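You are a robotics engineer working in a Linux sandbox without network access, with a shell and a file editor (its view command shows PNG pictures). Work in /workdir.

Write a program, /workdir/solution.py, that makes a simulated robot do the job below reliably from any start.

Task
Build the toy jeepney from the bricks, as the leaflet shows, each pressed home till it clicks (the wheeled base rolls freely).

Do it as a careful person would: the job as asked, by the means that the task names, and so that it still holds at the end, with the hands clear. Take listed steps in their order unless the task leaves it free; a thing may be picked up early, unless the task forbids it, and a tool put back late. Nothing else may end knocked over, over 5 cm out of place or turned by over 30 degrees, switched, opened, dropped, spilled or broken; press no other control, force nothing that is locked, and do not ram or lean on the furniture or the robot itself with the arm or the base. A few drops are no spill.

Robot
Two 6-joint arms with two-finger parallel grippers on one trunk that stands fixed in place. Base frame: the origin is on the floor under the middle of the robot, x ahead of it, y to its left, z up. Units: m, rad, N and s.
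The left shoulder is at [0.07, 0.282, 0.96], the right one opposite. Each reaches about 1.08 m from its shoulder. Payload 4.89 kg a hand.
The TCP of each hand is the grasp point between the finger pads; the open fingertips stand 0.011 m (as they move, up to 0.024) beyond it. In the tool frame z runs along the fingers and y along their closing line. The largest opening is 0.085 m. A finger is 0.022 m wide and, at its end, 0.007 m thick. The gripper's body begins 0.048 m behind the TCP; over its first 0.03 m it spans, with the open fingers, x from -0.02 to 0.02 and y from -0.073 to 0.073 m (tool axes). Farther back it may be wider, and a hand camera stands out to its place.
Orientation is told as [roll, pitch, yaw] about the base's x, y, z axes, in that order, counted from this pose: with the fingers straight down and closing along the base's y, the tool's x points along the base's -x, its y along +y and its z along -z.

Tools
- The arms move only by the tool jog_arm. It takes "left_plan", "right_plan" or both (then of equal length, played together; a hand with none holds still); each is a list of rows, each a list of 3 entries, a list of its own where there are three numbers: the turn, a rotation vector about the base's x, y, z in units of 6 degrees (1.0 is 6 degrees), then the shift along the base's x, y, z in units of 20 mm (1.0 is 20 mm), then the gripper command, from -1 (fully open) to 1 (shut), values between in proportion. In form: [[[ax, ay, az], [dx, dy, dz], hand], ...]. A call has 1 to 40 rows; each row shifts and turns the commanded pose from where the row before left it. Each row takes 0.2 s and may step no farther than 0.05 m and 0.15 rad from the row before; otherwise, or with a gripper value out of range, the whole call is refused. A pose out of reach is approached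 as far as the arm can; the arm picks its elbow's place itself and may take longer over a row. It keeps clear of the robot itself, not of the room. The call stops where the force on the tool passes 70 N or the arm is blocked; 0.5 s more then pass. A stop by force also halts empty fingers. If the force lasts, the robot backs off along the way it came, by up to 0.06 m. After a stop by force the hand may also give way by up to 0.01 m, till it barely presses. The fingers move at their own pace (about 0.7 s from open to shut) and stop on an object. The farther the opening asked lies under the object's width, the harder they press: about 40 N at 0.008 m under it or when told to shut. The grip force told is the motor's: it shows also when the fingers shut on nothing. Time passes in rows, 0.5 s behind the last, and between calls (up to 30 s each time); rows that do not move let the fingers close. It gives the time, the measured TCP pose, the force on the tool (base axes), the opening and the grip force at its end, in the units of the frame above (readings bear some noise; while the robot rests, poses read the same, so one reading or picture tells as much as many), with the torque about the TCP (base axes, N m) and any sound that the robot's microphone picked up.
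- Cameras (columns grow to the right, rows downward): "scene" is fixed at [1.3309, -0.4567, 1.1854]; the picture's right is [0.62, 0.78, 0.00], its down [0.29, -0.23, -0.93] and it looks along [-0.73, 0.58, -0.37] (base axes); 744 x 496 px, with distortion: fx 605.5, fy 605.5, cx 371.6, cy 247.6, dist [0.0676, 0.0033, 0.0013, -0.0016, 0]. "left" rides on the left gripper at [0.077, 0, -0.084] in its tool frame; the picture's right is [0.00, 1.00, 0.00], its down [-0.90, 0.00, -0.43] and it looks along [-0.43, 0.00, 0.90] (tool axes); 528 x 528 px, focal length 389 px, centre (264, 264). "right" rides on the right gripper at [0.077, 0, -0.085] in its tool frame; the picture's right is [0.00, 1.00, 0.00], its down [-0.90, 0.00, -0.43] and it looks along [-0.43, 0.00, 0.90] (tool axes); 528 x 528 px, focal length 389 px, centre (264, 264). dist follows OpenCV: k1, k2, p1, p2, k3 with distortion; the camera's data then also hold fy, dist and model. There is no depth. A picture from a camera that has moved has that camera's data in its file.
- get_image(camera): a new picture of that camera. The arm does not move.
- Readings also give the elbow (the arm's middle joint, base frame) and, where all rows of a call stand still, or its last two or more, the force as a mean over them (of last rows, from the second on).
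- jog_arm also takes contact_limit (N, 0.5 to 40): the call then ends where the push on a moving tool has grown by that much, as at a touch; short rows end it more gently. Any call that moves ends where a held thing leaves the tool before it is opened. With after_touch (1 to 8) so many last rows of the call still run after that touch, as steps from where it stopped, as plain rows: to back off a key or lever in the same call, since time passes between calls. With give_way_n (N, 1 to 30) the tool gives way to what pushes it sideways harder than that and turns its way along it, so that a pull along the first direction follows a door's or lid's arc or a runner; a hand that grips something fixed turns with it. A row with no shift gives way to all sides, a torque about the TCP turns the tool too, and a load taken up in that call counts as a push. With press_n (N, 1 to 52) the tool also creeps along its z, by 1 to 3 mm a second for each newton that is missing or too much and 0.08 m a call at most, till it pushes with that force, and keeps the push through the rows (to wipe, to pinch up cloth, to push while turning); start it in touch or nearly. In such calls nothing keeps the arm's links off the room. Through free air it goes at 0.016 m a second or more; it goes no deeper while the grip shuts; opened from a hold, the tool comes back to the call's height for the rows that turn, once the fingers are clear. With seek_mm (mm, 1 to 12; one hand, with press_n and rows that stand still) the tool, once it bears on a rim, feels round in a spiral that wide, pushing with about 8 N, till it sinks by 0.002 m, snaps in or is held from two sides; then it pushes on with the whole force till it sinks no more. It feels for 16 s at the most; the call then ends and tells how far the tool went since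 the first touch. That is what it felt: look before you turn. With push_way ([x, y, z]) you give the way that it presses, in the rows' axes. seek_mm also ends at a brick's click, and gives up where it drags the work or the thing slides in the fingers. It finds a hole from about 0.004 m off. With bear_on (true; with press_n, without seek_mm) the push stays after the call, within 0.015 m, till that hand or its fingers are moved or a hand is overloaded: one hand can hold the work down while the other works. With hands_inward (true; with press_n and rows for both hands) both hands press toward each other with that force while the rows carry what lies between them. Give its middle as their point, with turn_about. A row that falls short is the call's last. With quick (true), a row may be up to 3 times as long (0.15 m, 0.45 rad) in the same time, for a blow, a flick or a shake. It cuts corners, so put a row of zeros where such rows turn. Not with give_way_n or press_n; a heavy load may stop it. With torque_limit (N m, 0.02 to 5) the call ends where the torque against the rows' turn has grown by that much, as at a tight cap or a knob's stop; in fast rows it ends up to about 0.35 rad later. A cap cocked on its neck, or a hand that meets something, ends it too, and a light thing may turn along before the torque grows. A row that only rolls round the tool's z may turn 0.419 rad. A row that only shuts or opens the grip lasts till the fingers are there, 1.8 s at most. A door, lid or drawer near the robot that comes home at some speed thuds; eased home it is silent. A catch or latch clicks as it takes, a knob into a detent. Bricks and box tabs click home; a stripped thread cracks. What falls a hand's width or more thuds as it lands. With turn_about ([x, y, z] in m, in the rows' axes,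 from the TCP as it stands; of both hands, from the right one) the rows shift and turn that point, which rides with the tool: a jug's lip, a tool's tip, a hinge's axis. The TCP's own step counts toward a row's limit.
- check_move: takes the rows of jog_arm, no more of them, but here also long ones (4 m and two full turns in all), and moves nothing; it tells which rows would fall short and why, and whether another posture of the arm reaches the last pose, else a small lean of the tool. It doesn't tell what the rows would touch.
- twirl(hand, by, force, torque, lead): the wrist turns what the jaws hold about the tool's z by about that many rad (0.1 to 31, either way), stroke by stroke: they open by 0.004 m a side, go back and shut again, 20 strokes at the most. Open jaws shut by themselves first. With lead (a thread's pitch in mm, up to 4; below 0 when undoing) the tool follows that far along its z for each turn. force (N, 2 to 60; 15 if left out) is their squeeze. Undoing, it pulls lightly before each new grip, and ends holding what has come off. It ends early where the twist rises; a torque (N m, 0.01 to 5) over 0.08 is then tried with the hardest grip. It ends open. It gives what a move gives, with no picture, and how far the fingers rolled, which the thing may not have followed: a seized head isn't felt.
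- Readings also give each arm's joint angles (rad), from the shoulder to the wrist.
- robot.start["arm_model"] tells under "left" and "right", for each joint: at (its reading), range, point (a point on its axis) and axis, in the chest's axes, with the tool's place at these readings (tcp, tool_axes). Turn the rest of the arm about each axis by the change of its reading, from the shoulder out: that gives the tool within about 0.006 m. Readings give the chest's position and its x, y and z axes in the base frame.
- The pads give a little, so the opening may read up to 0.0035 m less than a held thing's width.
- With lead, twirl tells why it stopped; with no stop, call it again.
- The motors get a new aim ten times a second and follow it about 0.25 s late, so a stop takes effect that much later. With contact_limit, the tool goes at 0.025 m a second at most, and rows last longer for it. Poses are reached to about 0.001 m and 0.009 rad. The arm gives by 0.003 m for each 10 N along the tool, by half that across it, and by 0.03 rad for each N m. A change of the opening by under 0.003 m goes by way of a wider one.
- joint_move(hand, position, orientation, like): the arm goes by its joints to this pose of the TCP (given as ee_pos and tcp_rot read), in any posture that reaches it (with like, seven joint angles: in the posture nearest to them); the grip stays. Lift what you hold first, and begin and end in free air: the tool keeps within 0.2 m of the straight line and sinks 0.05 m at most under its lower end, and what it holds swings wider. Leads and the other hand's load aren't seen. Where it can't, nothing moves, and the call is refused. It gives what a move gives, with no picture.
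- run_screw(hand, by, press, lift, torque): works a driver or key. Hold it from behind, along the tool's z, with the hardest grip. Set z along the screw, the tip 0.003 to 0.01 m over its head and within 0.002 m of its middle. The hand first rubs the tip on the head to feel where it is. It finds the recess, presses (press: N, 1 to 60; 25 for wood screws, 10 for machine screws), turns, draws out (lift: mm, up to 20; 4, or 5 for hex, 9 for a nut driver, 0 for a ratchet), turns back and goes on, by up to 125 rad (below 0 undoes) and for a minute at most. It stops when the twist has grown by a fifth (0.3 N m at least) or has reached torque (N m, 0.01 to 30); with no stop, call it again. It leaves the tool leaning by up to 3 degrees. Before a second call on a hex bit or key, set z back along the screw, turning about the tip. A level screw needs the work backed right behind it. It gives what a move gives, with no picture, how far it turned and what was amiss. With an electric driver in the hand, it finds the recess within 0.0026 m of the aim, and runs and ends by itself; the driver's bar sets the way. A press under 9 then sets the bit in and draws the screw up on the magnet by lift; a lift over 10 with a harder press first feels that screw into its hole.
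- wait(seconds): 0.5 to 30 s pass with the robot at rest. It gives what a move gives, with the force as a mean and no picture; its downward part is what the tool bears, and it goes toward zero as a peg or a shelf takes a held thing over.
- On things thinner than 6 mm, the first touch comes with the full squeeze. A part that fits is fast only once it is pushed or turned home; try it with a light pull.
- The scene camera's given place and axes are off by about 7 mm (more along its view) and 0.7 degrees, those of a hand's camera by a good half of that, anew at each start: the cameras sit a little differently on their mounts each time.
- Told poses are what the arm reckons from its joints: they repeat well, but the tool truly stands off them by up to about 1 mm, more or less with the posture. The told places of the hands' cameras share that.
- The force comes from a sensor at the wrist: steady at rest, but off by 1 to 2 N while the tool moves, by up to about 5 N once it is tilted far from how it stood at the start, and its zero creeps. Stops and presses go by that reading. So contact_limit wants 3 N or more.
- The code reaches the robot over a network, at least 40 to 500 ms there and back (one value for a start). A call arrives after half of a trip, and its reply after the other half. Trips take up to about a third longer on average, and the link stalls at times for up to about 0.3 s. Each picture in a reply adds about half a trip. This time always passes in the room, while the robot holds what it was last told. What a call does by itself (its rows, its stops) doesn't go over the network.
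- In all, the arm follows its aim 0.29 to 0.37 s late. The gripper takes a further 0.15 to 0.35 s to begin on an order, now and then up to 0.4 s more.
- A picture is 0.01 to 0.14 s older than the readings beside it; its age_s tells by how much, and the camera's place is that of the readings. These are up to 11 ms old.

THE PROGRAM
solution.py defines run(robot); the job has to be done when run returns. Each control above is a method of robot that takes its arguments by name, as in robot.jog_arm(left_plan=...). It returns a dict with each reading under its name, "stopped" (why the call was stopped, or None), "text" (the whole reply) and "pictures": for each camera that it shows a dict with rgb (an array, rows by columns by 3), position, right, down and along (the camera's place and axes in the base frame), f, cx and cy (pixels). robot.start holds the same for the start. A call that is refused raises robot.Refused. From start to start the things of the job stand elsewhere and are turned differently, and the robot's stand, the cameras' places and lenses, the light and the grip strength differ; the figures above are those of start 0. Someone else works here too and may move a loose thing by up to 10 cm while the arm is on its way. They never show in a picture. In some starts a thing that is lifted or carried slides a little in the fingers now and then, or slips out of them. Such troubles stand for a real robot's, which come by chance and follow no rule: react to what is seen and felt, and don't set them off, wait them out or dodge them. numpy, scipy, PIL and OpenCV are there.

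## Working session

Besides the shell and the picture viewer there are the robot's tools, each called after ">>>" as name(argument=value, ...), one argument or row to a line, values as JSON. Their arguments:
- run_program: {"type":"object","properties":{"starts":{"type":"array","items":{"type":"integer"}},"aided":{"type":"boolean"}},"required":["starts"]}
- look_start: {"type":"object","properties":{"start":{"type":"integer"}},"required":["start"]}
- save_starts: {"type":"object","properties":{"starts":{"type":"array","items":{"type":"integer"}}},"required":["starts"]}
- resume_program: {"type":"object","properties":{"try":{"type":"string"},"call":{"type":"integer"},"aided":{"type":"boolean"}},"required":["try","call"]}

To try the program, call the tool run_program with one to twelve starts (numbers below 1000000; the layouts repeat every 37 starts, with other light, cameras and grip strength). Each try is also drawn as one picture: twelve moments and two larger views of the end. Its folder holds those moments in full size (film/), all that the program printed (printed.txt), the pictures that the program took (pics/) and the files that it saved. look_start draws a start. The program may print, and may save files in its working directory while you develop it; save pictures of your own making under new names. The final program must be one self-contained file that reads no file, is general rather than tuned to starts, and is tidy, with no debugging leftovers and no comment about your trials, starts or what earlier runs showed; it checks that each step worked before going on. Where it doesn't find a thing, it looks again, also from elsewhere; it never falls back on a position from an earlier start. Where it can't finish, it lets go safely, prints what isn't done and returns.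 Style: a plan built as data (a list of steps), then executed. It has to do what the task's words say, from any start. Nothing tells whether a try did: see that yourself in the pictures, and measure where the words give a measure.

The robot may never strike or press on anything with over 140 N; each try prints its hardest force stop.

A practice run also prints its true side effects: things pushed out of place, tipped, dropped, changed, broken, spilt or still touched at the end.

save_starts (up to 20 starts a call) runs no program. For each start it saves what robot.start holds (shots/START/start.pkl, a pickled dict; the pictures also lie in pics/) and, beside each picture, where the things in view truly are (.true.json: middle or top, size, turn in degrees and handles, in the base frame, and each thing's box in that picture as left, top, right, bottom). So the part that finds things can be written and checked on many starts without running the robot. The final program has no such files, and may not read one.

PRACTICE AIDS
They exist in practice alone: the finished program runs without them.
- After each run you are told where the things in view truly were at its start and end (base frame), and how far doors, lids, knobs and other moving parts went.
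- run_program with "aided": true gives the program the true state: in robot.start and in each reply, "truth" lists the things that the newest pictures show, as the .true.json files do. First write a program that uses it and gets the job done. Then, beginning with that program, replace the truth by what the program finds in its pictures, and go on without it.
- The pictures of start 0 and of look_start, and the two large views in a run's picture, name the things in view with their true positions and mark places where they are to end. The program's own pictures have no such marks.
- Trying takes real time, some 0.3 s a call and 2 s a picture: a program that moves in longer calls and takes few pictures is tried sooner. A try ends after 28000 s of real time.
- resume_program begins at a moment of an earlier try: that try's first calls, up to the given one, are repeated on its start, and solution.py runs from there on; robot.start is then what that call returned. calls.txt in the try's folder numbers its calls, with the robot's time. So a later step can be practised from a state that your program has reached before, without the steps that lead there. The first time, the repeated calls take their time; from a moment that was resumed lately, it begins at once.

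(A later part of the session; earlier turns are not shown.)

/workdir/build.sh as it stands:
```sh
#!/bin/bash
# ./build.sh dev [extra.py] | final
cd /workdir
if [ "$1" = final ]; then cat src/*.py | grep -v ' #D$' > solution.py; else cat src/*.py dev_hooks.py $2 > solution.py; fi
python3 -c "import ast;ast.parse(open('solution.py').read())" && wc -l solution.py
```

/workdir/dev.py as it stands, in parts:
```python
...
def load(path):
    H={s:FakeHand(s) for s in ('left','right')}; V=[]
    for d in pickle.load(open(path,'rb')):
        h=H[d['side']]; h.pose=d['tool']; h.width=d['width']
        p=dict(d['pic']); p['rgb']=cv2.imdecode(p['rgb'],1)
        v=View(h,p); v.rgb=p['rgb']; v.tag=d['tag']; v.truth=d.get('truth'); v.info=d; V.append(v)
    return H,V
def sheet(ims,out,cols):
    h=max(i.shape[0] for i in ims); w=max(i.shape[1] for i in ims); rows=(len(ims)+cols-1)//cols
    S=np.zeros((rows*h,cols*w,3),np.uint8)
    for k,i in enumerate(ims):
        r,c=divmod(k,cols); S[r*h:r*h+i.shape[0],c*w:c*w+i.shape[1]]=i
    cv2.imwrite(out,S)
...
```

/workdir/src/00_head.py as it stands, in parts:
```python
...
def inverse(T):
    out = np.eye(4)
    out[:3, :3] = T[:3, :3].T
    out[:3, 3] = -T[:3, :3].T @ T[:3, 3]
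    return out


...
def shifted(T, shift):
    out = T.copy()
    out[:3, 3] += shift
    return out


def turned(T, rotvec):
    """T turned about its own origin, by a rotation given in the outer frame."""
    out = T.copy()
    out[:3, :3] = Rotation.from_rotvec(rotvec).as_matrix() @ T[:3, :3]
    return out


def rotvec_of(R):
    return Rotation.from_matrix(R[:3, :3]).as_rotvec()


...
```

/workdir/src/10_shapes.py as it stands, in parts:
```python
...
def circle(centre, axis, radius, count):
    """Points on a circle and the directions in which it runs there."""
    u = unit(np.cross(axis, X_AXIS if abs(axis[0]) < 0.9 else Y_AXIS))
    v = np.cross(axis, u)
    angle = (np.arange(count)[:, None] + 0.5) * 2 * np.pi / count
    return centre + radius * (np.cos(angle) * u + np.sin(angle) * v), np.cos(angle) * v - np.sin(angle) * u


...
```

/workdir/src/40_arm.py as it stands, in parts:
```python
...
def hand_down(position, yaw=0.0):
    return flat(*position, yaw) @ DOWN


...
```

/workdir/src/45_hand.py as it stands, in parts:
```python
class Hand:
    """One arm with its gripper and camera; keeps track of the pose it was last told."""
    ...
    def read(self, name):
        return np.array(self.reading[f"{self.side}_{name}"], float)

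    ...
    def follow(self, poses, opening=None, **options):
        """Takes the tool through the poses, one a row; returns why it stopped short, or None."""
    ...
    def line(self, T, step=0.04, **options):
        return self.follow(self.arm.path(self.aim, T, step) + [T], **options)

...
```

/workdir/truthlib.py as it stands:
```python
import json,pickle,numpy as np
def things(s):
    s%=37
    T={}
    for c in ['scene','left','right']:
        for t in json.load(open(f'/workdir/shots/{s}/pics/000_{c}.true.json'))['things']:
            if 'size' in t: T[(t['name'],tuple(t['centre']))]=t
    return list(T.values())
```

```bash
cd /workdir; for s in 4 2; do echo == $s; grep -vE "track|touch w|inspect|calib|survey" runs/015_start$s/log.txt | cut -c7-120 | head -62; done; for s in 0 7; do echo == $s; grep -E "before|closed|later|TROUBLE" runs/015_start$s/log.txt | cut -c7-70 | paste - - - | cut -c1-170; done
```

```text
== 4
   err [ 0.1  1.   8.9  0.2  0.3 -0. ]
   err [-0.3 -0.3  8.1 -0.3  0.1 -0. ]
   touch [-0.5 -0.  -1.5  0.2 -0.1 -0. ] [-0.3 -0.2  0.9]
('touch', 3.5, 0, 0) before [-0.5 -0.1 -1.4  0.2 -0.1 -0. ] [-0.4 -0.1  0.7]
   closed w 25.2 19.2 [-0.3  0.1 -0.5  0.1 -0.  -0. ] [-0.7 -0.1  2.2]
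   later w 25.2 19.3 [-0.5  0.   2.9]
   err [ 0.1 -0.4  9.4 -0.1  0.4  0.1]
   err [-0.3  0.2  7.3  0.2 -0.2  0.1]
   touch [-0.2  0.2 -1.6 -0.2 -0.1 -0.3] [-0.4 -0.2  0.7]
('touch', 3.5, 0, 0) before [-0.2  0.2 -1.5 -0.2 -0.1 -0.3] [-0.4  0.1  0.9]
   closed w 25.2 20.0 [-0.5  0.2 -0.8 -0.1 -0.1 -0.3] [-0.5  0.1  2.1]
   later w 25.2 19.9 [-0.6 -0.2  3.1]
('old', 16, 0, 0) before [ 0.  -0.4  0.2  0.1 -0.1  0.1] [-0.6 -0.3 -0.3]
   closed w 25.2 20.1 [ 0.  -0.4  0.2  0.1 -0.1  0.1] [-0.6 -0.2 -0.1]
   later w 25.2 19.4 [-0.7 -0.1  0.1]
('old', 16, 0, 1) before [ 0.7  0.2  0.7  0.  -0.1  0.1] [-0.5  0.1  0.1]
   closed w 0.0 10.0 [ 0.3  0.1  3.3  0.1 -0.1  0.1] [-1.9 -0.6  5.9]
   later w 0.0 10.0 [-2.  -0.7  6.6]
    > stopped in row 3 (left hand): the held thing left the tool; the commanded pose is now the measured one w 0.0
   err [ 0.2 -0.7  9.1  0.   0.   0.2]
   err [ 0.6  0.3  7.2 -0.   0.  -0.2]
   touch [-0.9  0.  -1.7  0.1  0.   0.2] [-1.1 -0.1  3.9]
('touch', 3.5, 0, 0.7) before [-0.9  0.  -1.7  0.1  0.   0.2] [-0.9  0.2  2.7]
   closed w 25.2 19.6 [-1.3  0.2 -0.7  0.1  0.   0.2] [-1.2 -0.   4.6]
   later w 25.2 19.5 [-1.1 -0.3  5.5]
   err [ 0.2  0.4  8.7  0.  -0.1 -0.3]
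   err [0.1 0.6 7.8 0.2 0.4 0.2]
   touch [ 0.2  0.2 -2.   0.  -0.1  0.2] [-1.1  0.4  0.3]
('touch', 3.5, 0.021, 0) before [ 0.2  0.2 -1.9  0.  -0.1  0.2] [-0.9  0.3  0.3]
   closed w 25.2 11.6 [ 0.2  0.4 -0.9  0.1 -0.1  0.2] [-0.8 -0.5  2. ]
   later w 25.2 11.6 [-0.8 -0.9  2.9]
   err [-0.6  0.1  8.8 -0.1 -0.2 -0. ]
   err [ 0.3 -0.4  7.8 -0.1 -0.2 -0. ]
   touch [ 0.  -0.  -1.8  0.1  0.2 -0. ] [-0.6  0.1  0.6]
('touch', 3.5, 0, 1.5) before [ 0.2 -0.1 -0.8  0.1  0.2 -0. ] [-0.3  0.1  0. ]
   closed w 25.2 20.2 [ 0.2 -0.1 -0.7  0.1  0.2 -0. ] [-0.3  0.2  0.6]
   later w 25.2 19.7 [-0.1  0.6  0.5]
('old', 16, 0, -0.7) before [-0.1 -0.3 -0.4 -0.3 -0.2 -0.1] [-0.2 -0.4  0.5]
   closed w 25.2 20.3 [-0.1 -0.3 -0.4 -0.3 -0.2 -0.1] [-0.4 -0.2  0.6]
   later w 25.2 19.6 [-0.5 -0.1  0.6]
   err [ 0.3 -0.2  8.9  0.  -0.1 -0.1]
   err [ 0.1 -0.2  6.8  0.  -0.1 -0.1]
   touch [-0.2  0.1 -1.5  0.2  0.3  0.4] [-0.1 -0.2 -0.1]
('touch', 3.5, 0, -1) before [-0.3  0.1 -1.7  0.2  0.3  0.4] [ 0.  -0.3  2.1]
   closed w 25.7 19.6 [-0.3  0.3 -1.   0.1  0.4  0.4] [-1.2  0.2  4.4]
   later w 25.7 19.9 [-1.7  0.7  5.2]
   err [-0.7  0.2  9.7  0.3 -0.2 -0.1]
   err [ 0.3 -0.6  7.4 -0.2 -0.1 -0.1]
   touch [ 0.4 -0.2 -1.7 -0.2 -0.1  0.4] [-0.7  0.   0.9]
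('touch', 3.5, 0, 0) before [ 0.3 -0.1 -1.6 -0.2 -0.1  0.4] [-0.7 -0.   0.9]
   closed w 25.2 19.7 [ 0.1  0.1 -0.6  0.   0.2  0.4] [-0.4 -0.2  1.9]
   later w 25.2 19.3 [-0.2 -0.2  2.4]
   err [ 0.2 -0.   8.9 -0.1 -0.   0.1]
   err [ 0.2 -0.1  6.8 -0.1 -0.   0.1]
   touch [ 0.3  0.3 -1.6  0.4 -0.2 -0.5] [-0.5  0.3  0.9]
('touch', 3.5, 0.021, 0) before [ 0.2  0.3 -1.5  0.4 -0.2 -0.5] [-0.4  0.2  0.6]
   closed w 25.2 10.9 [ 0.2  0.1 -0.7  0.4 -0.2 -0.5] [-0.9  0.1  1.7]
   later w 25.2 11.5 [-0.5 -0.   2.9]
('old', 16, 0, 0) before [-0.2 -0.3 -0.4  0.  -0.2 -0.2] [-0.  -0.   0.3]
   closed w 25.2 20.2 [-0.2 -0.3 -0.4  0.  -0.2 -0.2] [ 0.  -0.2  0.3]
   later w 25.2 20.0 [-0.1 -0.3  0.4]
== 2
   err [ 0.7  0.5  9.1  0.2  0.2 -0.2]
   err [-0.5 -0.7  6.7 -0.5 -0.2 -0.2]
   touch [ 0.1  0.6 -1.5  0.2  0.2  0.3] [0.6 0.3 0.6]
('touch', 3.5, 0, 0) before [ 0.1  0.6 -1.5  0.2  0.2  0.3] [0.5 0.1 0.2]
   closed w 25.2 39.8 [-0.   0.5 -0.9  0.1  0.2  0.3] [ 0.2 -0.2  1.9]
   later w 25.2 40.0 [ 0.2 -0.2  2.8]
   err [ 0.3 -0.3  9.5 -0.5 -0.1 -0. ]
   err [ 0.2  0.7  6.4  0.2  0.1 -0. ]
   touch [-0.2 -0.4 -1.7  0.2  0.1 -0. ] [0.5 0.3 1.7]
('touch', 3.5, 0, 0) before [-0.2 -0.2 -1.8  0.2  0.1 -0. ] [ 0.3 -0.2  2.5]
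   closed w 25.6 40.0 [-0.2 -0.3 -1.1  0.   0.1 -0. ] [ 0.1 -0.8  4. ]
   later w 25.2 39.8 [ 0.  -1.3  4.8]
('old', 16, 0, 0) before [-0.3  0.3  0.2  0.1  0.  -0.2] [ 0.1  0.1 -0.5]
   closed w 25.2 41.0 [-0.4  0.3  0.2  0.   0.  -0.2] [ 0.1  0.  -0.2]
   later w 25.2 40.6 [0.1 0.1 0.1]
('old', 16, 0, 1) before [ 0.3  0.   1.2  0.2 -0.2  0.3] [ 0.4  0.2 -0.4]
   closed w 0.0 30.4 [ 0.7 -0.   3.2  0.2 -0.2  0.3] [ 0.1 -0.2  2.6]
   later w 0.0 30.6 [ 0.1 -0.4  4.6]
    > stopped in row 3 (right hand): the held thing left the tool; the commanded pose is now the measured one w 0.
   err [ 0.1 -0.3  9.4 -0.  -0.  -0.1]
   err [ 0.4  0.8  7.3 -0.  -0.1 -0. ]
   touch [-0.2 -0.6 -1.7 -0.   0.  -0.1] [ 0.3 -0.2  0.5]
('touch', 3.5, 0.021, 0) before [-0.  -0.5 -1.7 -0.  -0.1 -0.1] [ 0.2 -0.1  0.1]
   closed w 25.2 23.9 [ 0.1 -0.7 -0.8 -0.  -0.1  0. ] [ 0.1 -0.4  1.8]
   later w 25.2 24.0 [ 0.4 -0.1  2.5]
   err [ 0.2 -0.2  8.6  0.1  0.  -0.1]
   err [-1.1 -0.1  7.4 -0.4  0.1  0.5]
   touch [ 0.8 -0.4 -1.5  0.1  0.  -0.1] [-0.2 -0.5  0.6]
('touch', 3.5, 0, 1.5) before [ 0.6 -0.3 -0.9  0.1  0.  -0.1] [ 0.3 -0.1 -0.2]
   closed w 25.2 41.3 [ 0.6 -0.3 -0.9  0.1  0.  -0.1] [ 0.3 -0.2 -0.1]
   later w 25.2 41.3 [ 0.4 -0.3  0.1]
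('old', 16, 0, -0.7) before [-0.1  0.2 -0.5  0.1  0.1 -0.1] [ 0.3  0.1 -0. ]
   closed w 25.2 41.7 [-0.1  0.2 -0.4  0.1  0.1 -0.1] [ 0.1 -0.1 -0.3]
   later w 25.2 40.6 [ 0.2 -0.1 -0.3]
   err [ 0.5 -0.9  9.7  0.   0.1 -0.1]
   err [-0.3  0.4  6.7 -0.2 -0.4  0.4]
   touch [ 0.2  0.2 -1.8  0.   0.2 -0.1] [-0.1  0.   0.5]
('touch', 3.5, 0, -1) before [ 0.4  0.3 -1.9  0.   0.1 -0.1] [ 0.2 -0.3  2.3]
   closed w 25.2 39.8 [ 0.7  0.7 -1.   0.   0.1 -0.1] [-0.1 -0.7  4.1]
   later w 25.2 39.9 [-0.3 -0.7  4.7]
   err [-0.5  0.2  9.2  0.  -0.4  0.5]
   err [ 0.2 -0.3  6.9 -0.3  0.4 -0. ]
   touch [ 0.7 -0.1 -1.7  0.1  0.1 -0. ] [ 0.2 -0.3  0.7]
('touch', 3.5, 0, 0) before [ 0.7 -0.1 -1.6  0.1  0.1 -0. ] [ 0.2 -0.1  0.5]
   closed w 25.2 40.3 [ 0.7 -0.1 -0.9  0.2  0.  -0. ] [ 0.1 -0.1  1.5]
   later w 25.2 40.6 [ 0.1 -0.3  2.6]
   err [-0.4 -0.2  8.9 -0.  -0.5 -0. ]
   err [ 0.2  0.1  7.1  0.2 -0.1 -0. ]
   touch [ 0.1 -0.2 -1.8 -0.3  0.1 -0. ] [ 0.4 -0.4  0.4]
('touch', 3.5, 0.021, 0) before [ 0.1 -0.  -1.7 -0.3  0.1 -0. ] [ 0.5 -0.2  0.5]
   closed w 25.2 24.8 [ 0.1 -0.  -1.3 -0.3  0.1 -0. ] [0.  0.  1.2]
   later w 25.2 25.2 [ 0.1 -0.1  1.8]
('old', 16, 0, 0) before [-0.3  0.1 -0.5 -0.   0.1 -0. ] [ 0.2  0.2 -0.4]
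   closed w 25.2 40.9 [-0.3  0.1 -0.4 -0.   0.1 -0. ] [-0.1  0.3 -0.1]
   later w 25.2 40.9 [ 0.2  0.2 -0. ]
== 0
('touch', 3.5, 0, 0) before [ 0.5 -0.2 -2.2  0.2 -0.1 -0.1] [0.3	   closed w 25.2 38.0 [ 0.3 -0.3 -1.2 -0.  -0.1  0. ] [-0.2  1.4	   later w 25.2 38.5 [-0.1  1.   7. ]
('touch', 3.5, 0, 0) before [ 0.2 -0.1 -1.8 -0.1  0.1  0.3] [-0.	   closed w 25.2 38.8 [ 0.   0.2 -1.1  0.   0.1  0.3] [-0.3  0.7	   later w 25.2 39.3 [-0.1  0.8  4. ]
('old', 16, 0, 0) before [ 0.   0.2  0.3 -0.  -0.3 -0.1] [-0.2  	   closed w 25.2 39.3 [ 0.   0.2  0.4 -0.  -0.3 -0.1] [-0.   0.3	   later w 25.2 39.7 [0.1 0.5 1.4]
('old', 16, 0, 1) before [ 0.3 -0.2  0.9  0.1  0.1  0.1] [0.3 0.	   closed w 0.0 30.8 [ 0.3 -0.1  3.3  0.1  0.1  0.1] [-0.5  0.7 	   later w 0.0 29.7 [-0.5  1.4  7.6]
('touch', 3.5, 0.021, 0) before [ 0.3  0.  -1.2 -0.2 -0.1 -0.2] 	   closed w 25.2 16.1 [ 0.2 -0.1 -0.8 -0.1 -0.1 -0.2] [-0.6  0.9	   later w 25.2 16.6 [-0.6  1.2  3.5]
('touch', 3.5, 0, 1.5) before [-0.2  0.2  0.2  0.2 -0.1 -0.1] [-	   closed w 25.2 39.7 [-0.1  0.1  0.1  0.2 -0.1 -0.1] [-0.4  1.1	   later w 25.2 39.5 [-0.2  1.3  1.2]
('old', 16, 0, -0.7) before [ 0.2 -0.4 -0.4  0.  -0.1 -0. ] [-0.	   closed w 25.2 40.0 [ 0.2 -0.4 -0.3  0.  -0.1 -0. ] [-0.3  0.3	   later w 25.2 39.4 [-0.4  0.4  1.5]
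('touch', 3.5, 0, -1) before [-0.1 -0.2 -1.6 -0.1  0.   0.1] [-0	   closed w 25.2 39.5 [ 0.3 -0.4 -0.9 -0.1 -0.1  0.1] [-1.2  1. 	   later w 25.2 39.1 [-0.6  1.1  6.8]
('touch', 3.5, 0, 0) before [ 0.3 -0.  -1.3 -0.2  0.1  0. ] [-0.	   closed w 25.5 39.2 [ 0.3  0.1 -0.7 -0.2 -0.   0. ] [-0.3  0.2	   later w 25.5 39.2 [-0.8  0.6  4.2]
('touch', 3.5, 0.021, 0) before [ 0.1 -0.1 -1.4  0.  -0.  -0.2] 	   closed w 25.2 16.8 [ 0.1  0.  -1.   0.  -0.  -0.2] [-0.3  0.3	   later w 25.2 17.0 [-0.   0.4  2.8]
('old', 16, 0, 0) before [ 0.1  0.1 -0.3 -0.1 -0.   0. ] [-0.   	   closed w 25.5 39.8 [ 0.1  0.1 -0.2 -0.1 -0.1  0. ] [-0.5  0. 	   later w 25.2 39.3 [-0.3  0.   1.9]
== 7
('touch', 3.5, 0, 0) before [-0.3 -0.2 -0.8  0.2 -0.5  0.4] [ 0.	   closed w 25.5 37.1 [-0.4 -0.6 -0.1  0.  -0.3  0.4] [ 0.1 -0. 	   later w 25.5 37.4 [-0.1 -0.   2.9]
('touch', 3.5, 0, 0) before [-0.4 -0.  -1.  -0.3  0.2 -0. ] [-0.	   closed w 25.2 38.0 [-0.4 -0.  -0.1 -0.2  0.2 -0. ] [-0.1  0.1	   later w 25.2 37.8 [ 0.  -0.1  3.1]
('old', 16, 0, 0) before [-0.4  0.2  0.2  0.2 -0.   0. ] [-0.2 -	   closed w 25.2 37.2 [-0.3  0.2 -0.2  0.  -0.1  0. ] [0.  0.3 0	   later w 25.2 38.0 [0.1 0.1 0. ]
('old', 16, 0, 1) before [-0.2 -0.5  1.4  0.1 -0.1 -0.1] [-0.1  	   closed w 0.0 27.9 [-0.4 -0.2  3.3  0.1 -0.1 -0.1] [-0.5 -0.9 	   later w 0.0 28.5 [-0.6 -1.3  5.4]
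('touch', 3.5, 0.021, 0) before [ 0.6  0.3 -1.3 -0.2 -0.1 -0.1] 	   closed w 25.2 22.9 [ 0.8  0.5 -0.3 -0.  -0.2 -0.1] [-0.1 -0.2	   later w 25.2 22.5 [ 0.1 -0.6  3. ]
('touch', 3.5, 0, 1.5) before [-0.2  0.2 -0.1 -0.   0.3  0.1] [-	   closed w 25.2 38.1 [-0.2  0.2 -0.1 -0.   0.3  0.1] [0.  0.3 0	   later w 25.2 37.8 [-0.   0.2  0.5]
('old', 16, 0, -0.7) before [ 0.4 -0.5 -0.1 -0.1  0.3  0.1] [-0.	   closed w 25.2 37.8 [ 0.4 -0.5  0.  -0.1  0.3  0.1] [-0.4  0. 	   later w 25.2 37.5 [-0.3  0.1  0.3]
('touch', 3.5, 0, -1) before [ 0.7 -0.  -1.2  0.  -0.2  0.4] [-0	   closed w 25.2 36.9 [ 0.7 -0.2 -0.  -0.2 -0.2  0.4] [-0.7 -0.3	   later w 25.2 37.5 [-0.6 -0.2  5.3]
('touch', 3.5, 0, 0) before [ 0.2 -0.8 -1.3 -0.   0.3  0.1] [-0.	   closed w 25.5 37.0 [ 0.3 -0.6 -0.4 -0.2  0.2  0.1] [-0.3  0.1	   later w 25.5 36.9 [-0.   0.3  3.4]
('touch', 3.5, 0.021, 0) before [ 0.5  0.1 -1.1  0.1 -0.3  0.2] 	   closed w 25.5 23.0 [ 0.6  0.2 -0.3 -0.  -0.3  0.2] [-0.2  0.2	   later w 25.5 23.3 [-0.6  0.3  2.8]
('old', 16, 0, 0) before [ 0.5 -0.6  0.1 -0.2 -0.   0. ] [0.1 0.	   closed w 25.2 38.1 [ 0.5 -0.6  0.2 -0.2 -0.   0. ] [-0.1  0.2	   later w 25.2 37.1 [-0.2  0.2  0. ]
```

```bash
cd /workdir && cat dev_drift.py; for d in runs/00[3-8]*; do echo $d; wc -l $d/printed.txt; done; head -70 runs/005_start0/printed.txt | cut -c1-170
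```

```text
def run(robot):
    np.set_printoptions(suppress=True,precision=2,linewidth=170)
    h=Hand(robot,'right'); A=hand_down((0.6,-0.15,1.0))
    def err(): return np.r_[(h.pose[:3,3]-h.aim[:3,3])*1000,np.degrees(rotvec_of(h.pose@inverse(h.aim)))]
    def series(tag,Ts,**kw):
        E=[]
        for T in Ts: h.line(T,**kw); E.append(err())
        print(tag); print(np.array(E).T)
    series('shift',[shifted(A,[0.1*(k%2),0.05*(k%2),0]) for k in range(14)])
    series('small',[shifted(h.aim,[0.0002*k,0,0]) for k in range(1,13)])
    series('still',[h.aim]*5)
    series('turn',[turned(A,[0,0,1.0*(k%2)]) for k in range(14)])
    series('tilt',[turned(A,[0,-0.5*(k%2),0]) for k in range(10)])
    E=[]
    for k in range(10):
        h.line(shifted(A,[0.1*(k%2),0.05*(k%2),0])); robot.get_image(camera='right'); E.append(err())
    print('with pictures'); print(np.array(E).T)
    series('2mm',[shifted(A,[0.002*(k%2),0,0]) for k in range(14)])
    series('down',[shifted(A,[0,0,-0.03*(k%2)]) for k in range(10)],contact_limit=5)
runs/003_start0
35 runs/003_start0/printed.txt
runs/004_start0
26 runs/004_start0/printed.txt
runs/005_start0
60 runs/005_start0/printed.txt
runs/006_start0
16 runs/006_start0/printed.txt
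runs/007_start0
12 runs/007_start0/printed.txt
runs/008_start2
2 runs/008_start2/printed.txt
runs/008_start27
1 runs/008_start27/printed.txt
s t 21.8 [0.5985, 0.0558, 0.7998] [-0.002, 0.0, -0.334] F [-0.3, -0.4, 0.4] T [0.05, -0.03, 0.0] w 0.0635 39.4 []
w t 23.4 [0.5984, 0.0559, 0.7997] [-0.002, 0.0, -0.334] F [0.0, 0.4, 0.4] T [-0.07, 0.02, 0.02] w 0.0635 40.0 []
w t 25.0 [0.5984, 0.0559, 0.7997] [-0.002, 0.0, -0.334] F [-0.5, 0.7, 0.6] T [-0.12, -0.05, 0.02] w 0.0635 39.2 []
(0.3, 0, 0) t 26.0 [0.5984, 0.0559, 0.7997] [-0.002, 0.0, -0.334] F [-0.4, 0.3, 0.5] T [-0.06, -0.05, 0.02] w 0.0635 40.1 []
(0.3, 0, 0) t 27.0 [0.5989, 0.0552, 0.7994] [-0.002, 0.0, -0.334] F [-0.4, 0.9, 1.0] T [-0.15, -0.05, 0.02] w 0.0635 39.8 []
(0.3, 0, 0) t 28.0 [0.5989, 0.0552, 0.7994] [-0.002, 0.0, -0.334] F [-0.7, 0.4, 0.8] T [-0.06, -0.08, 0.02] w 0.0635 39.8 []
(0.3, 0, 0) t 29.0 [0.5998, 0.0562, 0.7994] [-0.002, 0.0, -0.334] F [0.3, 0.3, 1.2] T [-0.04, 0.06, 0.02] w 0.0635 40.1 []
(-0.3, 0, 0) t 30.0 [0.5998, 0.0561, 0.7994] [-0.002, 0.0, -0.334] F [-0.2, 0.1, 1.0] T [-0.02, -0.01, 0.02] w 0.0635 39.4 []
(-0.3, 0, 0) t 30.9 [0.5991, 0.0555, 0.7994] [-0.002, 0.0, -0.334] F [0.2, 0.9, 0.9] T [-0.13, 0.02, 0.02] w 0.0635 39.6 []
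(-0.3, 0, 0) t 31.9 [0.599, 0.0554, 0.7994] [-0.002, 0.0, -0.334] F [0.1, 0.7, 0.4] T [-0.11, 0.03, 0.01] w 0.0635 39.4 []
(-0.3, 0, 0) t 32.9 [0.5984, 0.0559, 0.7994] [-0.002, 0.0, -0.334] F [0.1, 0.7, 0.6] T [-0.1, 0.01, 0.01] w 0.0635 39.7 []
(0, 0.3, 0) t 33.9 [0.5983, 0.0558, 0.7994] [-0.002, 0.0, -0.334] F [0.1, 0.6, 0.4] T [-0.09, 0.02, 0.01] w 0.0635 40.1 []
(0, 0.3, 0) t 34.9 [0.5983, 0.0558, 0.7994] [-0.002, 0.0, -0.334] F [0.0, 0.8, 0.5] T [-0.11, 0.0, 0.01] w 0.0635 39.9 []
(0, 0.3, 0) t 35.9 [0.5988, 0.0566, 0.7994] [-0.002, 0.0, -0.334] F [0.3, 0.4, 0.9] T [-0.05, 0.05, 0.0] w 0.0635 39.5 []
(0, 0.3, 0) t 36.9 [0.5987, 0.0566, 0.7994] [-0.002, 0.0, -0.334] F [-0.1, 0.5, 0.2] T [-0.06, -0.01, 0.01] w 0.0635 39.1 []
(0, -0.3, 0) t 37.9 [0.5988, 0.0566, 0.7994] [-0.002, 0.0, -0.334] F [0.2, 0.6, 0.3] T [-0.08, 0.03, 0.01] w 0.0635 39.9 []
(0, -0.3, 0) t 38.8 [0.5987, 0.0566, 0.7994] [-0.002, 0.0, -0.334] F [0.0, 0.4, 0.4] T [-0.04, 0.0, 0.01] w 0.0635 40.0 []
(0, -0.3, 0) t 39.9 [0.5982, 0.0559, 0.7993] [-0.002, 0.0, -0.334] F [0.0, 0.8, -0.3] T [-0.1, 0.01, 0.01] w 0.0635 39.9 []
(0, -0.3, 0) t 40.9 [0.5982, 0.0559, 0.7993] [-0.002, 0.0, -0.334] F [-0.1, 1.1, -0.3] T [-0.13, -0.01, 0.0] w 0.0635 39.8 []
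(0, 0, 10) t 41.8 [0.5981, 0.0561, 0.8095] [-0.002, 0.0, -0.334] F [-0.4, 0.5, 0.5] T [-0.07, -0.05, 0.0] w 0.0635 39.9 []
(0, 0, -10) t 42.8 [0.5985, 0.0558, 0.8] [-0.002, 0.0, -0.334] F [0.0, 0.5, 0.6] T [-0.08, 0.02, 0.02] w 0.0635 39.9 []
(10, 0, 0) t 43.8 [0.6083, 0.0558, 0.7994] [-0.002, 0.002, -0.334] F [-0.3, 0.6, 0.6] T [-0.08, -0.04, 0.02] w 0.0635 39.5 []
(-10, 0, 0) t 44.8 [0.5985, 0.0556, 0.7995] [-0.002, -0.001, -0.328] F [-0.9, 0.9, 0.3] T [-0.11, -0.13, 0.03] w 0.0635 39.6 []
(0, 10, 0) t 45.8 [0.5979, 0.0657, 0.7994] [-0.002, -0.002, -0.324] F [0.2, -0.1, 0.3] T [0.01, 0.02, 0.02] w 0.0635 39.8 []
(0, -10, 0) t 46.8 [0.5985, 0.0564, 0.7998] [-0.002, -0.002, -0.326] F [-0.1, 0.9, 0.1] T [-0.13, 0.01, 0.01] w 0.0635 39.5 []
r(0, 0, 0.2) t 47.8 [0.5987, 0.0565, 0.7998] [-0.002, -0.002, -0.326] F [0.0, 0.5, 0.6] T [-0.06, 0.01, 0.02] w 0.0635 39.8 []
r(0, 0, 0.2) t 48.8 [0.5986, 0.0565, 0.7998] [-0.002, -0.002, -0.326] F [0.2, 1.0, 0.4] T [-0.15, 0.03, 0.01] w 0.0635 39.2 []
r(0, 0, 0.2) t 49.7 [0.5981, 0.0557, 0.7995] [-0.002, -0.002, -0.318] F [0.4, 0.3, 0.1] T [-0.03, 0.07, 0.02] w 0.0635 39.9 []
r(0, 0, 0.2) t 50.7 [0.5982, 0.0558, 0.7995] [-0.002, -0.002, -0.318] F [-0.4, 0.7, 0.0] T [-0.1, -0.03, 0.01] w 0.0635 39.2 []
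r(0, 0, -0.2) t 51.7 [0.5982, 0.0558, 0.7995] [-0.002, -0.002, -0.318] F [-0.4, 0.7, -0.3] T [-0.09, -0.02, 0.02] w 0.0635 39.6 []
r(0, 0, -0.2) t 52.7 [0.5982, 0.0558, 0.7995] [-0.002, -0.002, -0.318] F [-0.5, 1.0, 0.8] T [-0.13, -0.05, 0.01] w 0.0635 39.6 []
r(0, 0, -0.2) t 53.7 [0.5982, 0.0558, 0.7995] [-0.002, -0.002, -0.326] F [-0.6, 0.8, 0.3] T [-0.1, -0.06, 0.01] w 0.0635 39.4 []
r(0, 0, -0.2) t 54.7 [0.5982, 0.0558, 0.7995] [-0.002, -0.002, -0.326] F [-0.2, 1.0, 0.7] T [-0.13, -0.03, 0.0] w 0.0635 40.1 []
r(0.2, 0, 0) t 55.7 [0.5982, 0.0558, 0.7995] [-0.002, -0.002, -0.326] F [0.0, 1.4, 0.5] T [-0.21, 0.02, 0.01] w 0.0635 39.6 []
r(0.2, 0, 0) t 56.7 [0.5982, 0.0558, 0.7995] [0.007, -0.005, -0.326] F [0.4, 0.4, -0.6] T [-0.05, 0.06, 0.01] w 0.0635 39.9 []
r(0.2, 0, 0) t 57.6 [0.5982, 0.0557, 0.7994] [0.009, 0.003, -0.326] F [0.1, 0.3, 0.1] T [-0.03, 0.01, 0.02] w 0.0635 39.3 []
r(-0.2, 0, 0) t 58.6 [0.5982, 0.0557, 0.7994] [0.009, 0.003, -0.326] F [0.4, 0.2, 0.3] T [-0.02, 0.07, 0.02] w 0.0635 39.8 []
r(-0.2, 0, 0) t 59.6 [0.5982, 0.0557, 0.7995] [0.007, -0.005, -0.327] F [-0.1, 1.3, 0.9] T [-0.18, 0.0, 0.01] w 0.0635 39.2 []
r(-0.2, 0, 0) t 60.6 [0.5982, 0.0557, 0.7995] [-0.002, -0.002, -0.326] F [-0.1, 0.7, 0.2] T [-0.09, -0.02, 0.02] w 0.0635 39.3 []
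touch t 62.9 [0.5983, 0.0556, 0.7881] [-0.002, -0.002, -0.326] F [-0.1, 0.5, 0.4] T [-0.1, -0.02, 0.02] w 0.0635 39.8 ["stopped in row 8 (left hand): the force on the too
press20 t 65.3 [0.5984, 0.0554, 0.7876] [-0.012, 0.003, -0.328] F [-4.3, 2.2, 19.5] T [-0.33, 0.36, -0.03] w 0.0635 39.6 []
dict_keys(['stopped', 'text', 't', 'left_ee_pos', 'left_tcp_rot', 'left_ft_force', 'left_mean force', 'left_wrist_torque', 'left_gripper_width', 'left_finger_force', 'lef
    dark grey wheeled base [0.624, 0.08, 0.747] 70.0 0 [0.729, 0.766]
    red two-by-four brick [0.599, 0.055, 0.777] 71.0 0 [0.765, 0.789]
    red two-by-four brick [0.878, 0.062, 0.741] -94.0 0 [0.729, 0.752]
press30 t 67.9 [0.5984, 0.0549, 0.7867] [-0.01, 0.0, -0.326] F [-6.9, 2.9, 29.5] T [-0.24, 0.38, -0.01] w 0.0635 39.4 []
dict_keys(['stopped', 'text', 't', 'left_ee_pos', 'left_tcp_rot', 'left_ft_force', 'left_mean force', 'left_wrist_torque', 'left_gripper_width', 'left_finger_force', 'lef
    dark grey wheeled base [0.624, 0.079, 0.747] 70.0 0 [0.729, 0.765]
    red two-by-four brick [0.599, 0.055, 0.776] 71.0 1 [0.764, 0.789]
    red two-by-four brick [0.878, 0.062, 0.741] -94.0 0 [0.729, 0.752]
press40 t 70.5 [0.5988, 0.0557, 0.7832] [0.003, -0.009, -0.328] F [-12.7, 4.6, 39.1] T [0.12, -0.07, 0.0] w 0.0635 40.0 []
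dict_keys(['stopped', 'text', 't', 'left_ee_pos', 'left_tcp_rot', 'left_ft_force', 'left_mean force', 'left_wrist_torque', 'left_gripper_width', 'left_finger_force', 'lef
    dark grey wheeled base [0.624, 0.08, 0.747] 71.0 0 [0.729, 0.765]
    red two-by-four brick [0.599, 0.055, 0.773] 71.0 1 [0.761, 0.785]
    red two-by-four brick [0.878, 0.062, 0.741] -94.0 0 [0.729, 0.752]
press50 t 73.0 [0.599, 0.0554, 0.7829] [0.009, -0.011, -0.325] F [-13.8, 4.7, 49.6] T [0.31, -0.11, 0.1] w 0.0635 39.7 []
dict_keys(['stopped', 'text', 't', 'left_ee_pos', 'left_tcp_rot', 'left_ft_force', 'left_mean force', 'left_wrist_torque', 'left_gripper_width', 'left_finger_force', 'lef
    dark grey wheeled base [0.625, 0.08, 0.747] 71.0 0 [0.729, 0.765]
    red two-by-four brick [0.599, 0.055, 0.773] 71.0 1 [0.761, 0.785]
    red two-by-four brick [0.878, 0.062, 0.741] -94.0 0 [0.729, 0.752]
```

```bash
cd /workdir && cat > dev_e3.py <<'E'
def run(robot):
    rng=np.random.default_rng(1); R=[]
    h=Hand(robot,'right'); A=hand_down((0.6,-0.05,0.9),0.5)
    h.line(A)
    def go(tag,T,rows=1,**kw):
        h.follow([T]*rows,**kw); R.append((tag,T,h.aim,h.pose,h.read('joint angles'),h.reading['t']))
    for k in range(90): go('rand',shifted(A,rng.uniform(-.002,.002,3)))
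    for k in range(40): go('x',shifted(A,[.0001*min(k,40-k)*1.5,0,0]))
    for k in range(40): go('xy',shifted(A,[*rng.uniform(-.002,.002,2),0]),3)
    for k in range(30): go('cl',shifted(A,[*rng.uniform(-.002,.002,2),0]),1,contact_limit=4)
    for k in range(40): go('z',shifted(A,[0,0,-.0007*min(k,40-k)]))
    for k in range(40): go('rot',turned(A,rng.uniform(-.012,.012,3)))
    pickle.dump(R,open('q.pkl','wb'))
E
./build.sh dev dev_e3.py
```

```text
1953 solution.py
```

>>> run_program(
  starts=[0,2],
)

```text
start 0: the program ran to its end; ended at 295 s after 281 calls; force stops 0; side effects: none; picture: runs/016_start0/film.png
truly, at the start (base frame, m): dark grey wheeled base middle [0.624, 0.081, 0.747], turned 71.0 degrees; red two-by-four brick middle [0.731, 0.01, 0.741], turned 92.0 degrees; red two-by-four brick middle [0.878, 0.062, 0.741], turned -94.0 degrees; blue two-by-four brick middle [0.699, 0.265, 0.741], turned -92.0 degrees; green two-by-two brick middle [0.519, 0.217, 0.741], turned -17.0 degrees; yellow round brick middle [0.749, 0.234, 0.741], turned -106.0 degrees; yellow round brick middle [1.042, 0.145, 0.732], turned 131.0 degrees; green two-by-two sloped brick middle [0.322, 0.073, 0.732], turned 105.0 degrees; white one-by-four window frame middle [0.913, 0.185, 0.75], turned 175.0 degrees; white one-by-four window frame middle [0.397, 0.0, 0.75], turned 13.0 degrees; white one-by-four window frame middle [0.423, 0.296, 0.75], turned -179.0 degrees; yellow two-by-six building plate middle [0.489, 0.064, 0.734], turned -5.0 degrees; yellow two-by-six building plate middle [0.738, 0.16, 0.734], turned 106.0 degrees; orange two-by-two brick middle [0.583, 0.227, 0.741], turned 90.0 degrees; red one-by-two brick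 middle [0.447, 0.258, 0.741], turned 108.0 degrees; jeepney leaflet middle [0.664, 0.431, 0.853], turned 2.0 degrees
truly, at the end (base frame, m): dark grey wheeled base middle [0.624, 0.081, 0.747], turned 71.0 degrees; red two-by-four brick middle [0.731, 0.01, 0.741], turned 92.0 degrees; red two-by-four brick middle [0.878, 0.062, 0.741], turned -94.0 degrees; blue two-by-four brick middle [0.699, 0.265, 0.741], turned -92.0 degrees; green two-by-two brick middle [0.519, 0.217, 0.741], turned -17.0 degrees; yellow round brick middle [0.749, 0.234, 0.741], turned -106.0 degrees; yellow round brick middle [1.042, 0.145, 0.732], turned 131.0 degrees; green two-by-two sloped brick middle [0.322, 0.073, 0.732], turned 105.0 degrees; white one-by-four window frame middle [0.913, 0.185, 0.75], turned 175.0 degrees; white one-by-four window frame middle [0.397, 0.0, 0.75], turned 13.0 degrees; white one-by-four window frame middle [0.423, 0.296, 0.75], turned -179.0 degrees; yellow two-by-six building plate middle [0.489, 0.064, 0.734], turned -5.0 degrees; yellow two-by-six building plate middle [0.738, 0.16, 0.734], turned 106.0 degrees; orange two-by-two brick middle [0.583, 0.227, 0.741], turned 90.0 degrees; red one-by-two brick middle [0.447, 0.258, 0.741], turned 108.0 degrees; toy wheel middle [0.646, 0.022, 0.743], turned to -0.0 degrees (shut 0.0, open 360.0)
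truly, parts that move: toy wheel turns from 0 (shut) to 360 (open) degrees: -0 at the start, -0 to -0 on the way, -0 at the end

start 2: the program ran to its end; ended at 316 s after 281 calls; force stops 0; side effects: none; picture: runs/016_start2/film.png
truly, at the start (base frame, m): dark grey wheeled base middle [0.708, 0.118, 0.747], turned 135.0 degrees; red two-by-four brick middle [0.73, -0.06, 0.741], turned 62.0 degrees; red two-by-four brick middle [0.845, -0.279, 0.741], turned -27.0 degrees; blue two-by-four brick middle [0.874, -0.115, 0.741], turned 97.0 degrees; green two-by-two brick middle [0.646, 0.224, 0.741], turned 97.0 degrees; yellow round brick middle [0.725, -0.158, 0.741], turned 78.0 degrees; yellow round brick middle [0.616, -0.115, 0.741], turned -71.0 degrees; green two-by-two sloped brick middle [0.568, 0.068, 0.741], turned -106.0 degrees; white one-by-four window frame middle [0.68, -0.131, 0.75], turned -154.0 degrees; white one-by-four window frame middle [0.549, 0.236, 0.75], turned 32.0 degrees; white one-by-four window frame middle [0.48, 0.097, 0.75], turned -151.0 degrees; yellow two-by-six building plate middle [0.449, 0.224, 0.725], turned -142.0 degrees; yellow two-by-six building plate middle [0.64, -0.001, 0.734], turned 117.0 degrees; orange two-by-two brick middle [0.622, 0.285, 0.741], turned -137.0 degrees; red one-by-two brick middle [0.579, 0.201, 0.741], turned 99.0 degrees; beige project board middle [0.718, -0.011, 0.724], turned -45.0 degrees
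truly, at the end (base frame, m): dark grey wheeled base middle [0.708, 0.118, 0.747], turned 135.0 degrees; red two-by-four brick middle [0.73, -0.06, 0.741], turned 62.0 degrees; red two-by-four brick middle [0.845, -0.279, 0.741], turned -27.0 degrees; blue two-by-four brick middle [0.874, -0.115, 0.741], turned 97.0 degrees; green two-by-two brick middle [0.646, 0.224, 0.741], turned 97.0 degrees; yellow round brick middle [0.725, -0.158, 0.741], turned 78.0 degrees; yellow round brick middle [0.616, -0.115, 0.741], turned -71.0 degrees; green two-by-two sloped brick middle [0.568, 0.068, 0.741], turned -106.0 degrees; white one-by-four window frame middle [0.68, -0.131, 0.75], turned -154.0 degrees; white one-by-four window frame middle [0.549, 0.236, 0.75], turned 32.0 degrees; white one-by-four window frame middle [0.48, 0.097, 0.75], turned -151.0 degrees; yellow two-by-six building plate middle [0.449, 0.224, 0.725], turned -142.0 degrees; yellow two-by-six building plate middle [0.64, -0.001, 0.734], turned 117.0 degrees; orange two-by-two brick middle [0.622, 0.285, 0.741], turned -137.0 degrees; red one-by-two brick middle [0.579, 0.201, 0.741], turned 99.0 degrees; beige project board middle [0.718, -0.011, 0.724], turned -45.0 degrees
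```

```bash
cd /workdir && cat > t22.py <<'E'
exec(open('dev.py').read())
np.set_printoptions(precision=2)
ims=[]
for s in (0,2):
    R=pickle.load(open(f'runs/016_start{s}/q.pkl','rb')); A=hand_down((0.6,-0.05,0.9),0.5)
    for tag in ('rand','x','xy','cl','z','rot'):
        r=[x for x in R if x[0]==tag]
        c=np.array([x[1][:3,3]-A[:3,3] for x in r])*1000; p=np.array([x[3][:3,3]-A[:3,3] for x in r])*1000
        rc=np.degrees([rotvec_of(x[1]@inverse(A)) for x in r]); rp=np.degrees([rotvec_of(x[3]@inverse(A)) for x in r])
        print(s,tag,'err mean',(p-c).mean(0),'sd',(p-c).std(0),'max',np.abs(p-c).max(0),'rot sd',(rp-rc).std(0))
        if s==0 and tag in('x','z'): print(np.c_[c[:,0 if tag=='x' else 2],p].T.round(1))
        if s==0 and tag=='rot': print(np.c_[rc,rp][:16].round(2))
    im=np.full((500,1500,3),255,np.uint8)
    for x in R:
        if x[0] in('rand','xy','cl','x'):
            p=(x[3][:3,3]-A[:3,3])*1000
            for k,(i,j) in enumerate(((0,1),(0,2),(1,2))):
                cv2.circle(im,(int(250+500*k+90*p[i]),int(250-90*p[j])),3,dict(rand=(0,0,0),xy=(0,0,255),cl=(255,0,0),x=(0,160,0))[x[0]],-1)
    ims.append(im)
sheet(ims,'viz/a.png',1)
E
python3 t22.py
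```

```text
0 rand err mean [-0.35 -0.12 -0.11] sd [0.27 0.26 0.33] max [0.94 0.75 0.83] rot sd [0.03 0.03 0.03]
0 x err mean [ 0.13 -0.11 -0.06] sd [0.82 0.27 0.47] max [1.4 0.4 0.8] rot sd [0.36 0.01 0.21]
[[ 0.   0.1  0.3  0.4  0.6  0.8  0.9  1.   1.2  1.3  1.5  1.7  1.8  2.   2.1  2.2  2.4  2.6  2.7  2.9  3.   2.9  2.7  2.6  2.4  2.2  2.1  2.   1.8  1.7  1.5  1.3  1.2
   1.   0.9  0.8  0.6  0.4  0.3  0.1]
 [-0.5 -0.5 -0.5 -0.5 -0.5 -0.5  0.5  0.4  0.4  0.4  0.4  0.4  0.4  2.4  2.5  2.5  2.4  2.4  2.4  3.2  3.2  3.2  3.2  3.2  2.6  2.7  2.7  2.7  2.7  2.7  2.7  2.7  2.
   2.   2.   2.   1.4  1.3  1.3  1.3]
 [-0.4 -0.4 -0.4 -0.4 -0.4 -0.4 -0.1  0.   0.   0.   0.   0.   0.  -0.4 -0.3 -0.3 -0.3 -0.3 -0.3  0.2  0.3  0.3  0.3  0.3 -0.3 -0.2 -0.2 -0.2 -0.2 -0.2 -0.2 -0.2  0.4
   0.4  0.4  0.4 -0.4 -0.3 -0.3 -0.3]
 [ 0.6  0.5  0.5  0.5  0.5  0.5  0.6  0.8  0.7  0.7  0.7  0.7  0.7 -0.4 -0.3 -0.3 -0.3 -0.3 -0.3 -0.4 -0.4 -0.4 -0.4 -0.4 -0.3 -0.4 -0.3 -0.4 -0.3 -0.3 -0.4 -0.4 -0.4
  -0.4 -0.4 -0.4 -0.4 -0.6 -0.5 -0.5]]
0 xy err mean [-0.01  0.02  0.06] sd [0.71 0.28 0.49] max [1.5 0.7 0.7] rot sd [0.37 0.01 0.03]
0 cl err mean [-0.75  0.11  0.49] sd [0.26 0.23 0.15] max [1.15 0.52 0.8 ] rot sd [0.05 0.03 0.  ]
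0 z err mean [-0.54  0.22  0.22] sd [0.13 0.14 0.32] max [1.  0.5 0.8] rot sd [0. 0. 0.]
[[  0.   -0.7  -1.4  -2.1  -2.8  -3.5  -4.2  -4.9  -5.6  -6.3  -7.   -7.7  -8.4  -9.1  -9.8 -10.5 -11.2 -11.9 -12.6 -13.3 -14.  -13.3 -12.6 -11.9 -11.2 -10.5  -9.8
   -9.1  -8.4  -7.7  -7.   -6.3  -5.6  -4.9  -4.2  -3.5  -2.8  -2.1  -1.4  -0.7]
 [ -1.   -0.5  -0.4  -0.4  -0.5  -0.3  -0.3  -0.7  -0.4  -0.7  -0.7  -0.7  -0.5  -0.6  -0.6  -0.4  -0.6  -0.6  -0.6  -0.6  -0.6  -0.6  -0.6  -0.6  -0.4  -0.6  -0.6
   -0.5  -0.7  -0.5  -0.5  -0.5  -0.5  -0.5  -0.4  -0.5  -0.5  -0.6  -0.5  -0.5]
 [ -0.2   0.5   0.3   0.3   0.4   0.4   0.4   0.3   0.3   0.3   0.4   0.4   0.1   0.1   0.1   0.3   0.2   0.2   0.2   0.1   0.1   0.1   0.1   0.1   0.3   0.3   0.3
    0.2  -0.1   0.1   0.1   0.3   0.1   0.1   0.3   0.3   0.3   0.2   0.3   0.3]
 [  0.3  -0.5  -1.4  -1.4  -2.3  -3.5  -3.5  -4.5  -5.6  -6.3  -7.1  -7.1  -8.1  -9.4  -9.4 -10.1 -11.2 -11.2 -12.  -13.2 -13.2 -13.2 -12.2 -12.2 -11.  -10.2 -10.2
   -9.4  -8.1  -7.3  -7.3  -6.2  -5.   -4.9  -4.1  -2.9  -2.9  -1.9  -0.8  -0.8]]
0 rot err mean [-0.9   0.1   0.41] sd [0.15 0.1  0.16] max [1.3 0.3 0.6] rot sd [0.15 0.13 0.14]
[[ 0.65 -0.45  0.16  0.84 -0.46  0.18]
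 [-0.63 -0.56 -0.4  -0.52 -0.61 -0.35]
 [ 0.68  0.31  0.51  0.79  0.24  0.63]
 [-0.62  0.25 -0.08 -0.44  0.21  0.34]
 [-0.11  0.29 -0.26  0.1   0.18 -0.06]
 [ 0.02 -0.33 -0.15  0.15 -0.51 -0.06]
 [ 0.05 -0.47 -0.31  0.15 -0.51 -0.06]
 [-0.11 -0.04  0.41 -0.25 -0.27  0.46]
 [ 0.2   0.09  0.51  0.49 -0.06  0.46]
 [-0.42 -0.54 -0.15 -0.31 -0.5   0.17]
 [-0.5   0.08  0.1  -0.39  0.11  0.17]
 [-0.51  0.3   0.08 -0.39  0.11  0.17]
 [-0.11  0.57  0.49 -0.05  0.56  0.63]
 [-0.38 -0.46  0.57 -0.31 -0.63  0.63]
 [-0.47  0.35 -0.26 -0.45  0.34  0.06]
 [-0.19  0.07  0.59  0.   -0.    0.57]]
2 rand err mean [ 0.2   0.03 -0.22] sd [0.29 0.29 0.32] max [0.96 0.63 0.84] rot sd [0.03 0.05 0.05]
2 x err mean [-0.29  0.05  0.49] sd [0.39 0.23 0.04] max [1.  0.3 0.6] rot sd [0.03 0.02 0.01]
2 xy err mean [0.04 0.04 0.15] sd [0.29 0.32 0.24] max [0.6  0.87 0.6 ] rot sd [0.03 0.03 0.04]
2 cl err mean [-0.07  0.1   0.22] sd [0.3  0.3  0.23] max [0.67 0.65 0.6 ] rot sd [0.03 0.05 0.05]
2 z err mean [-0.5 -0.3  0.1] sd [0.08 0.11 0.33] max [0.6 0.5 0.8] rot sd [0.02 0.01 0.02]
2 rot err mean [-0.35 -0.02  0.36] sd [0.17 0.27 0.26] max [0.7 0.5 0.8] rot sd [0.16 0.14 0.14]
```

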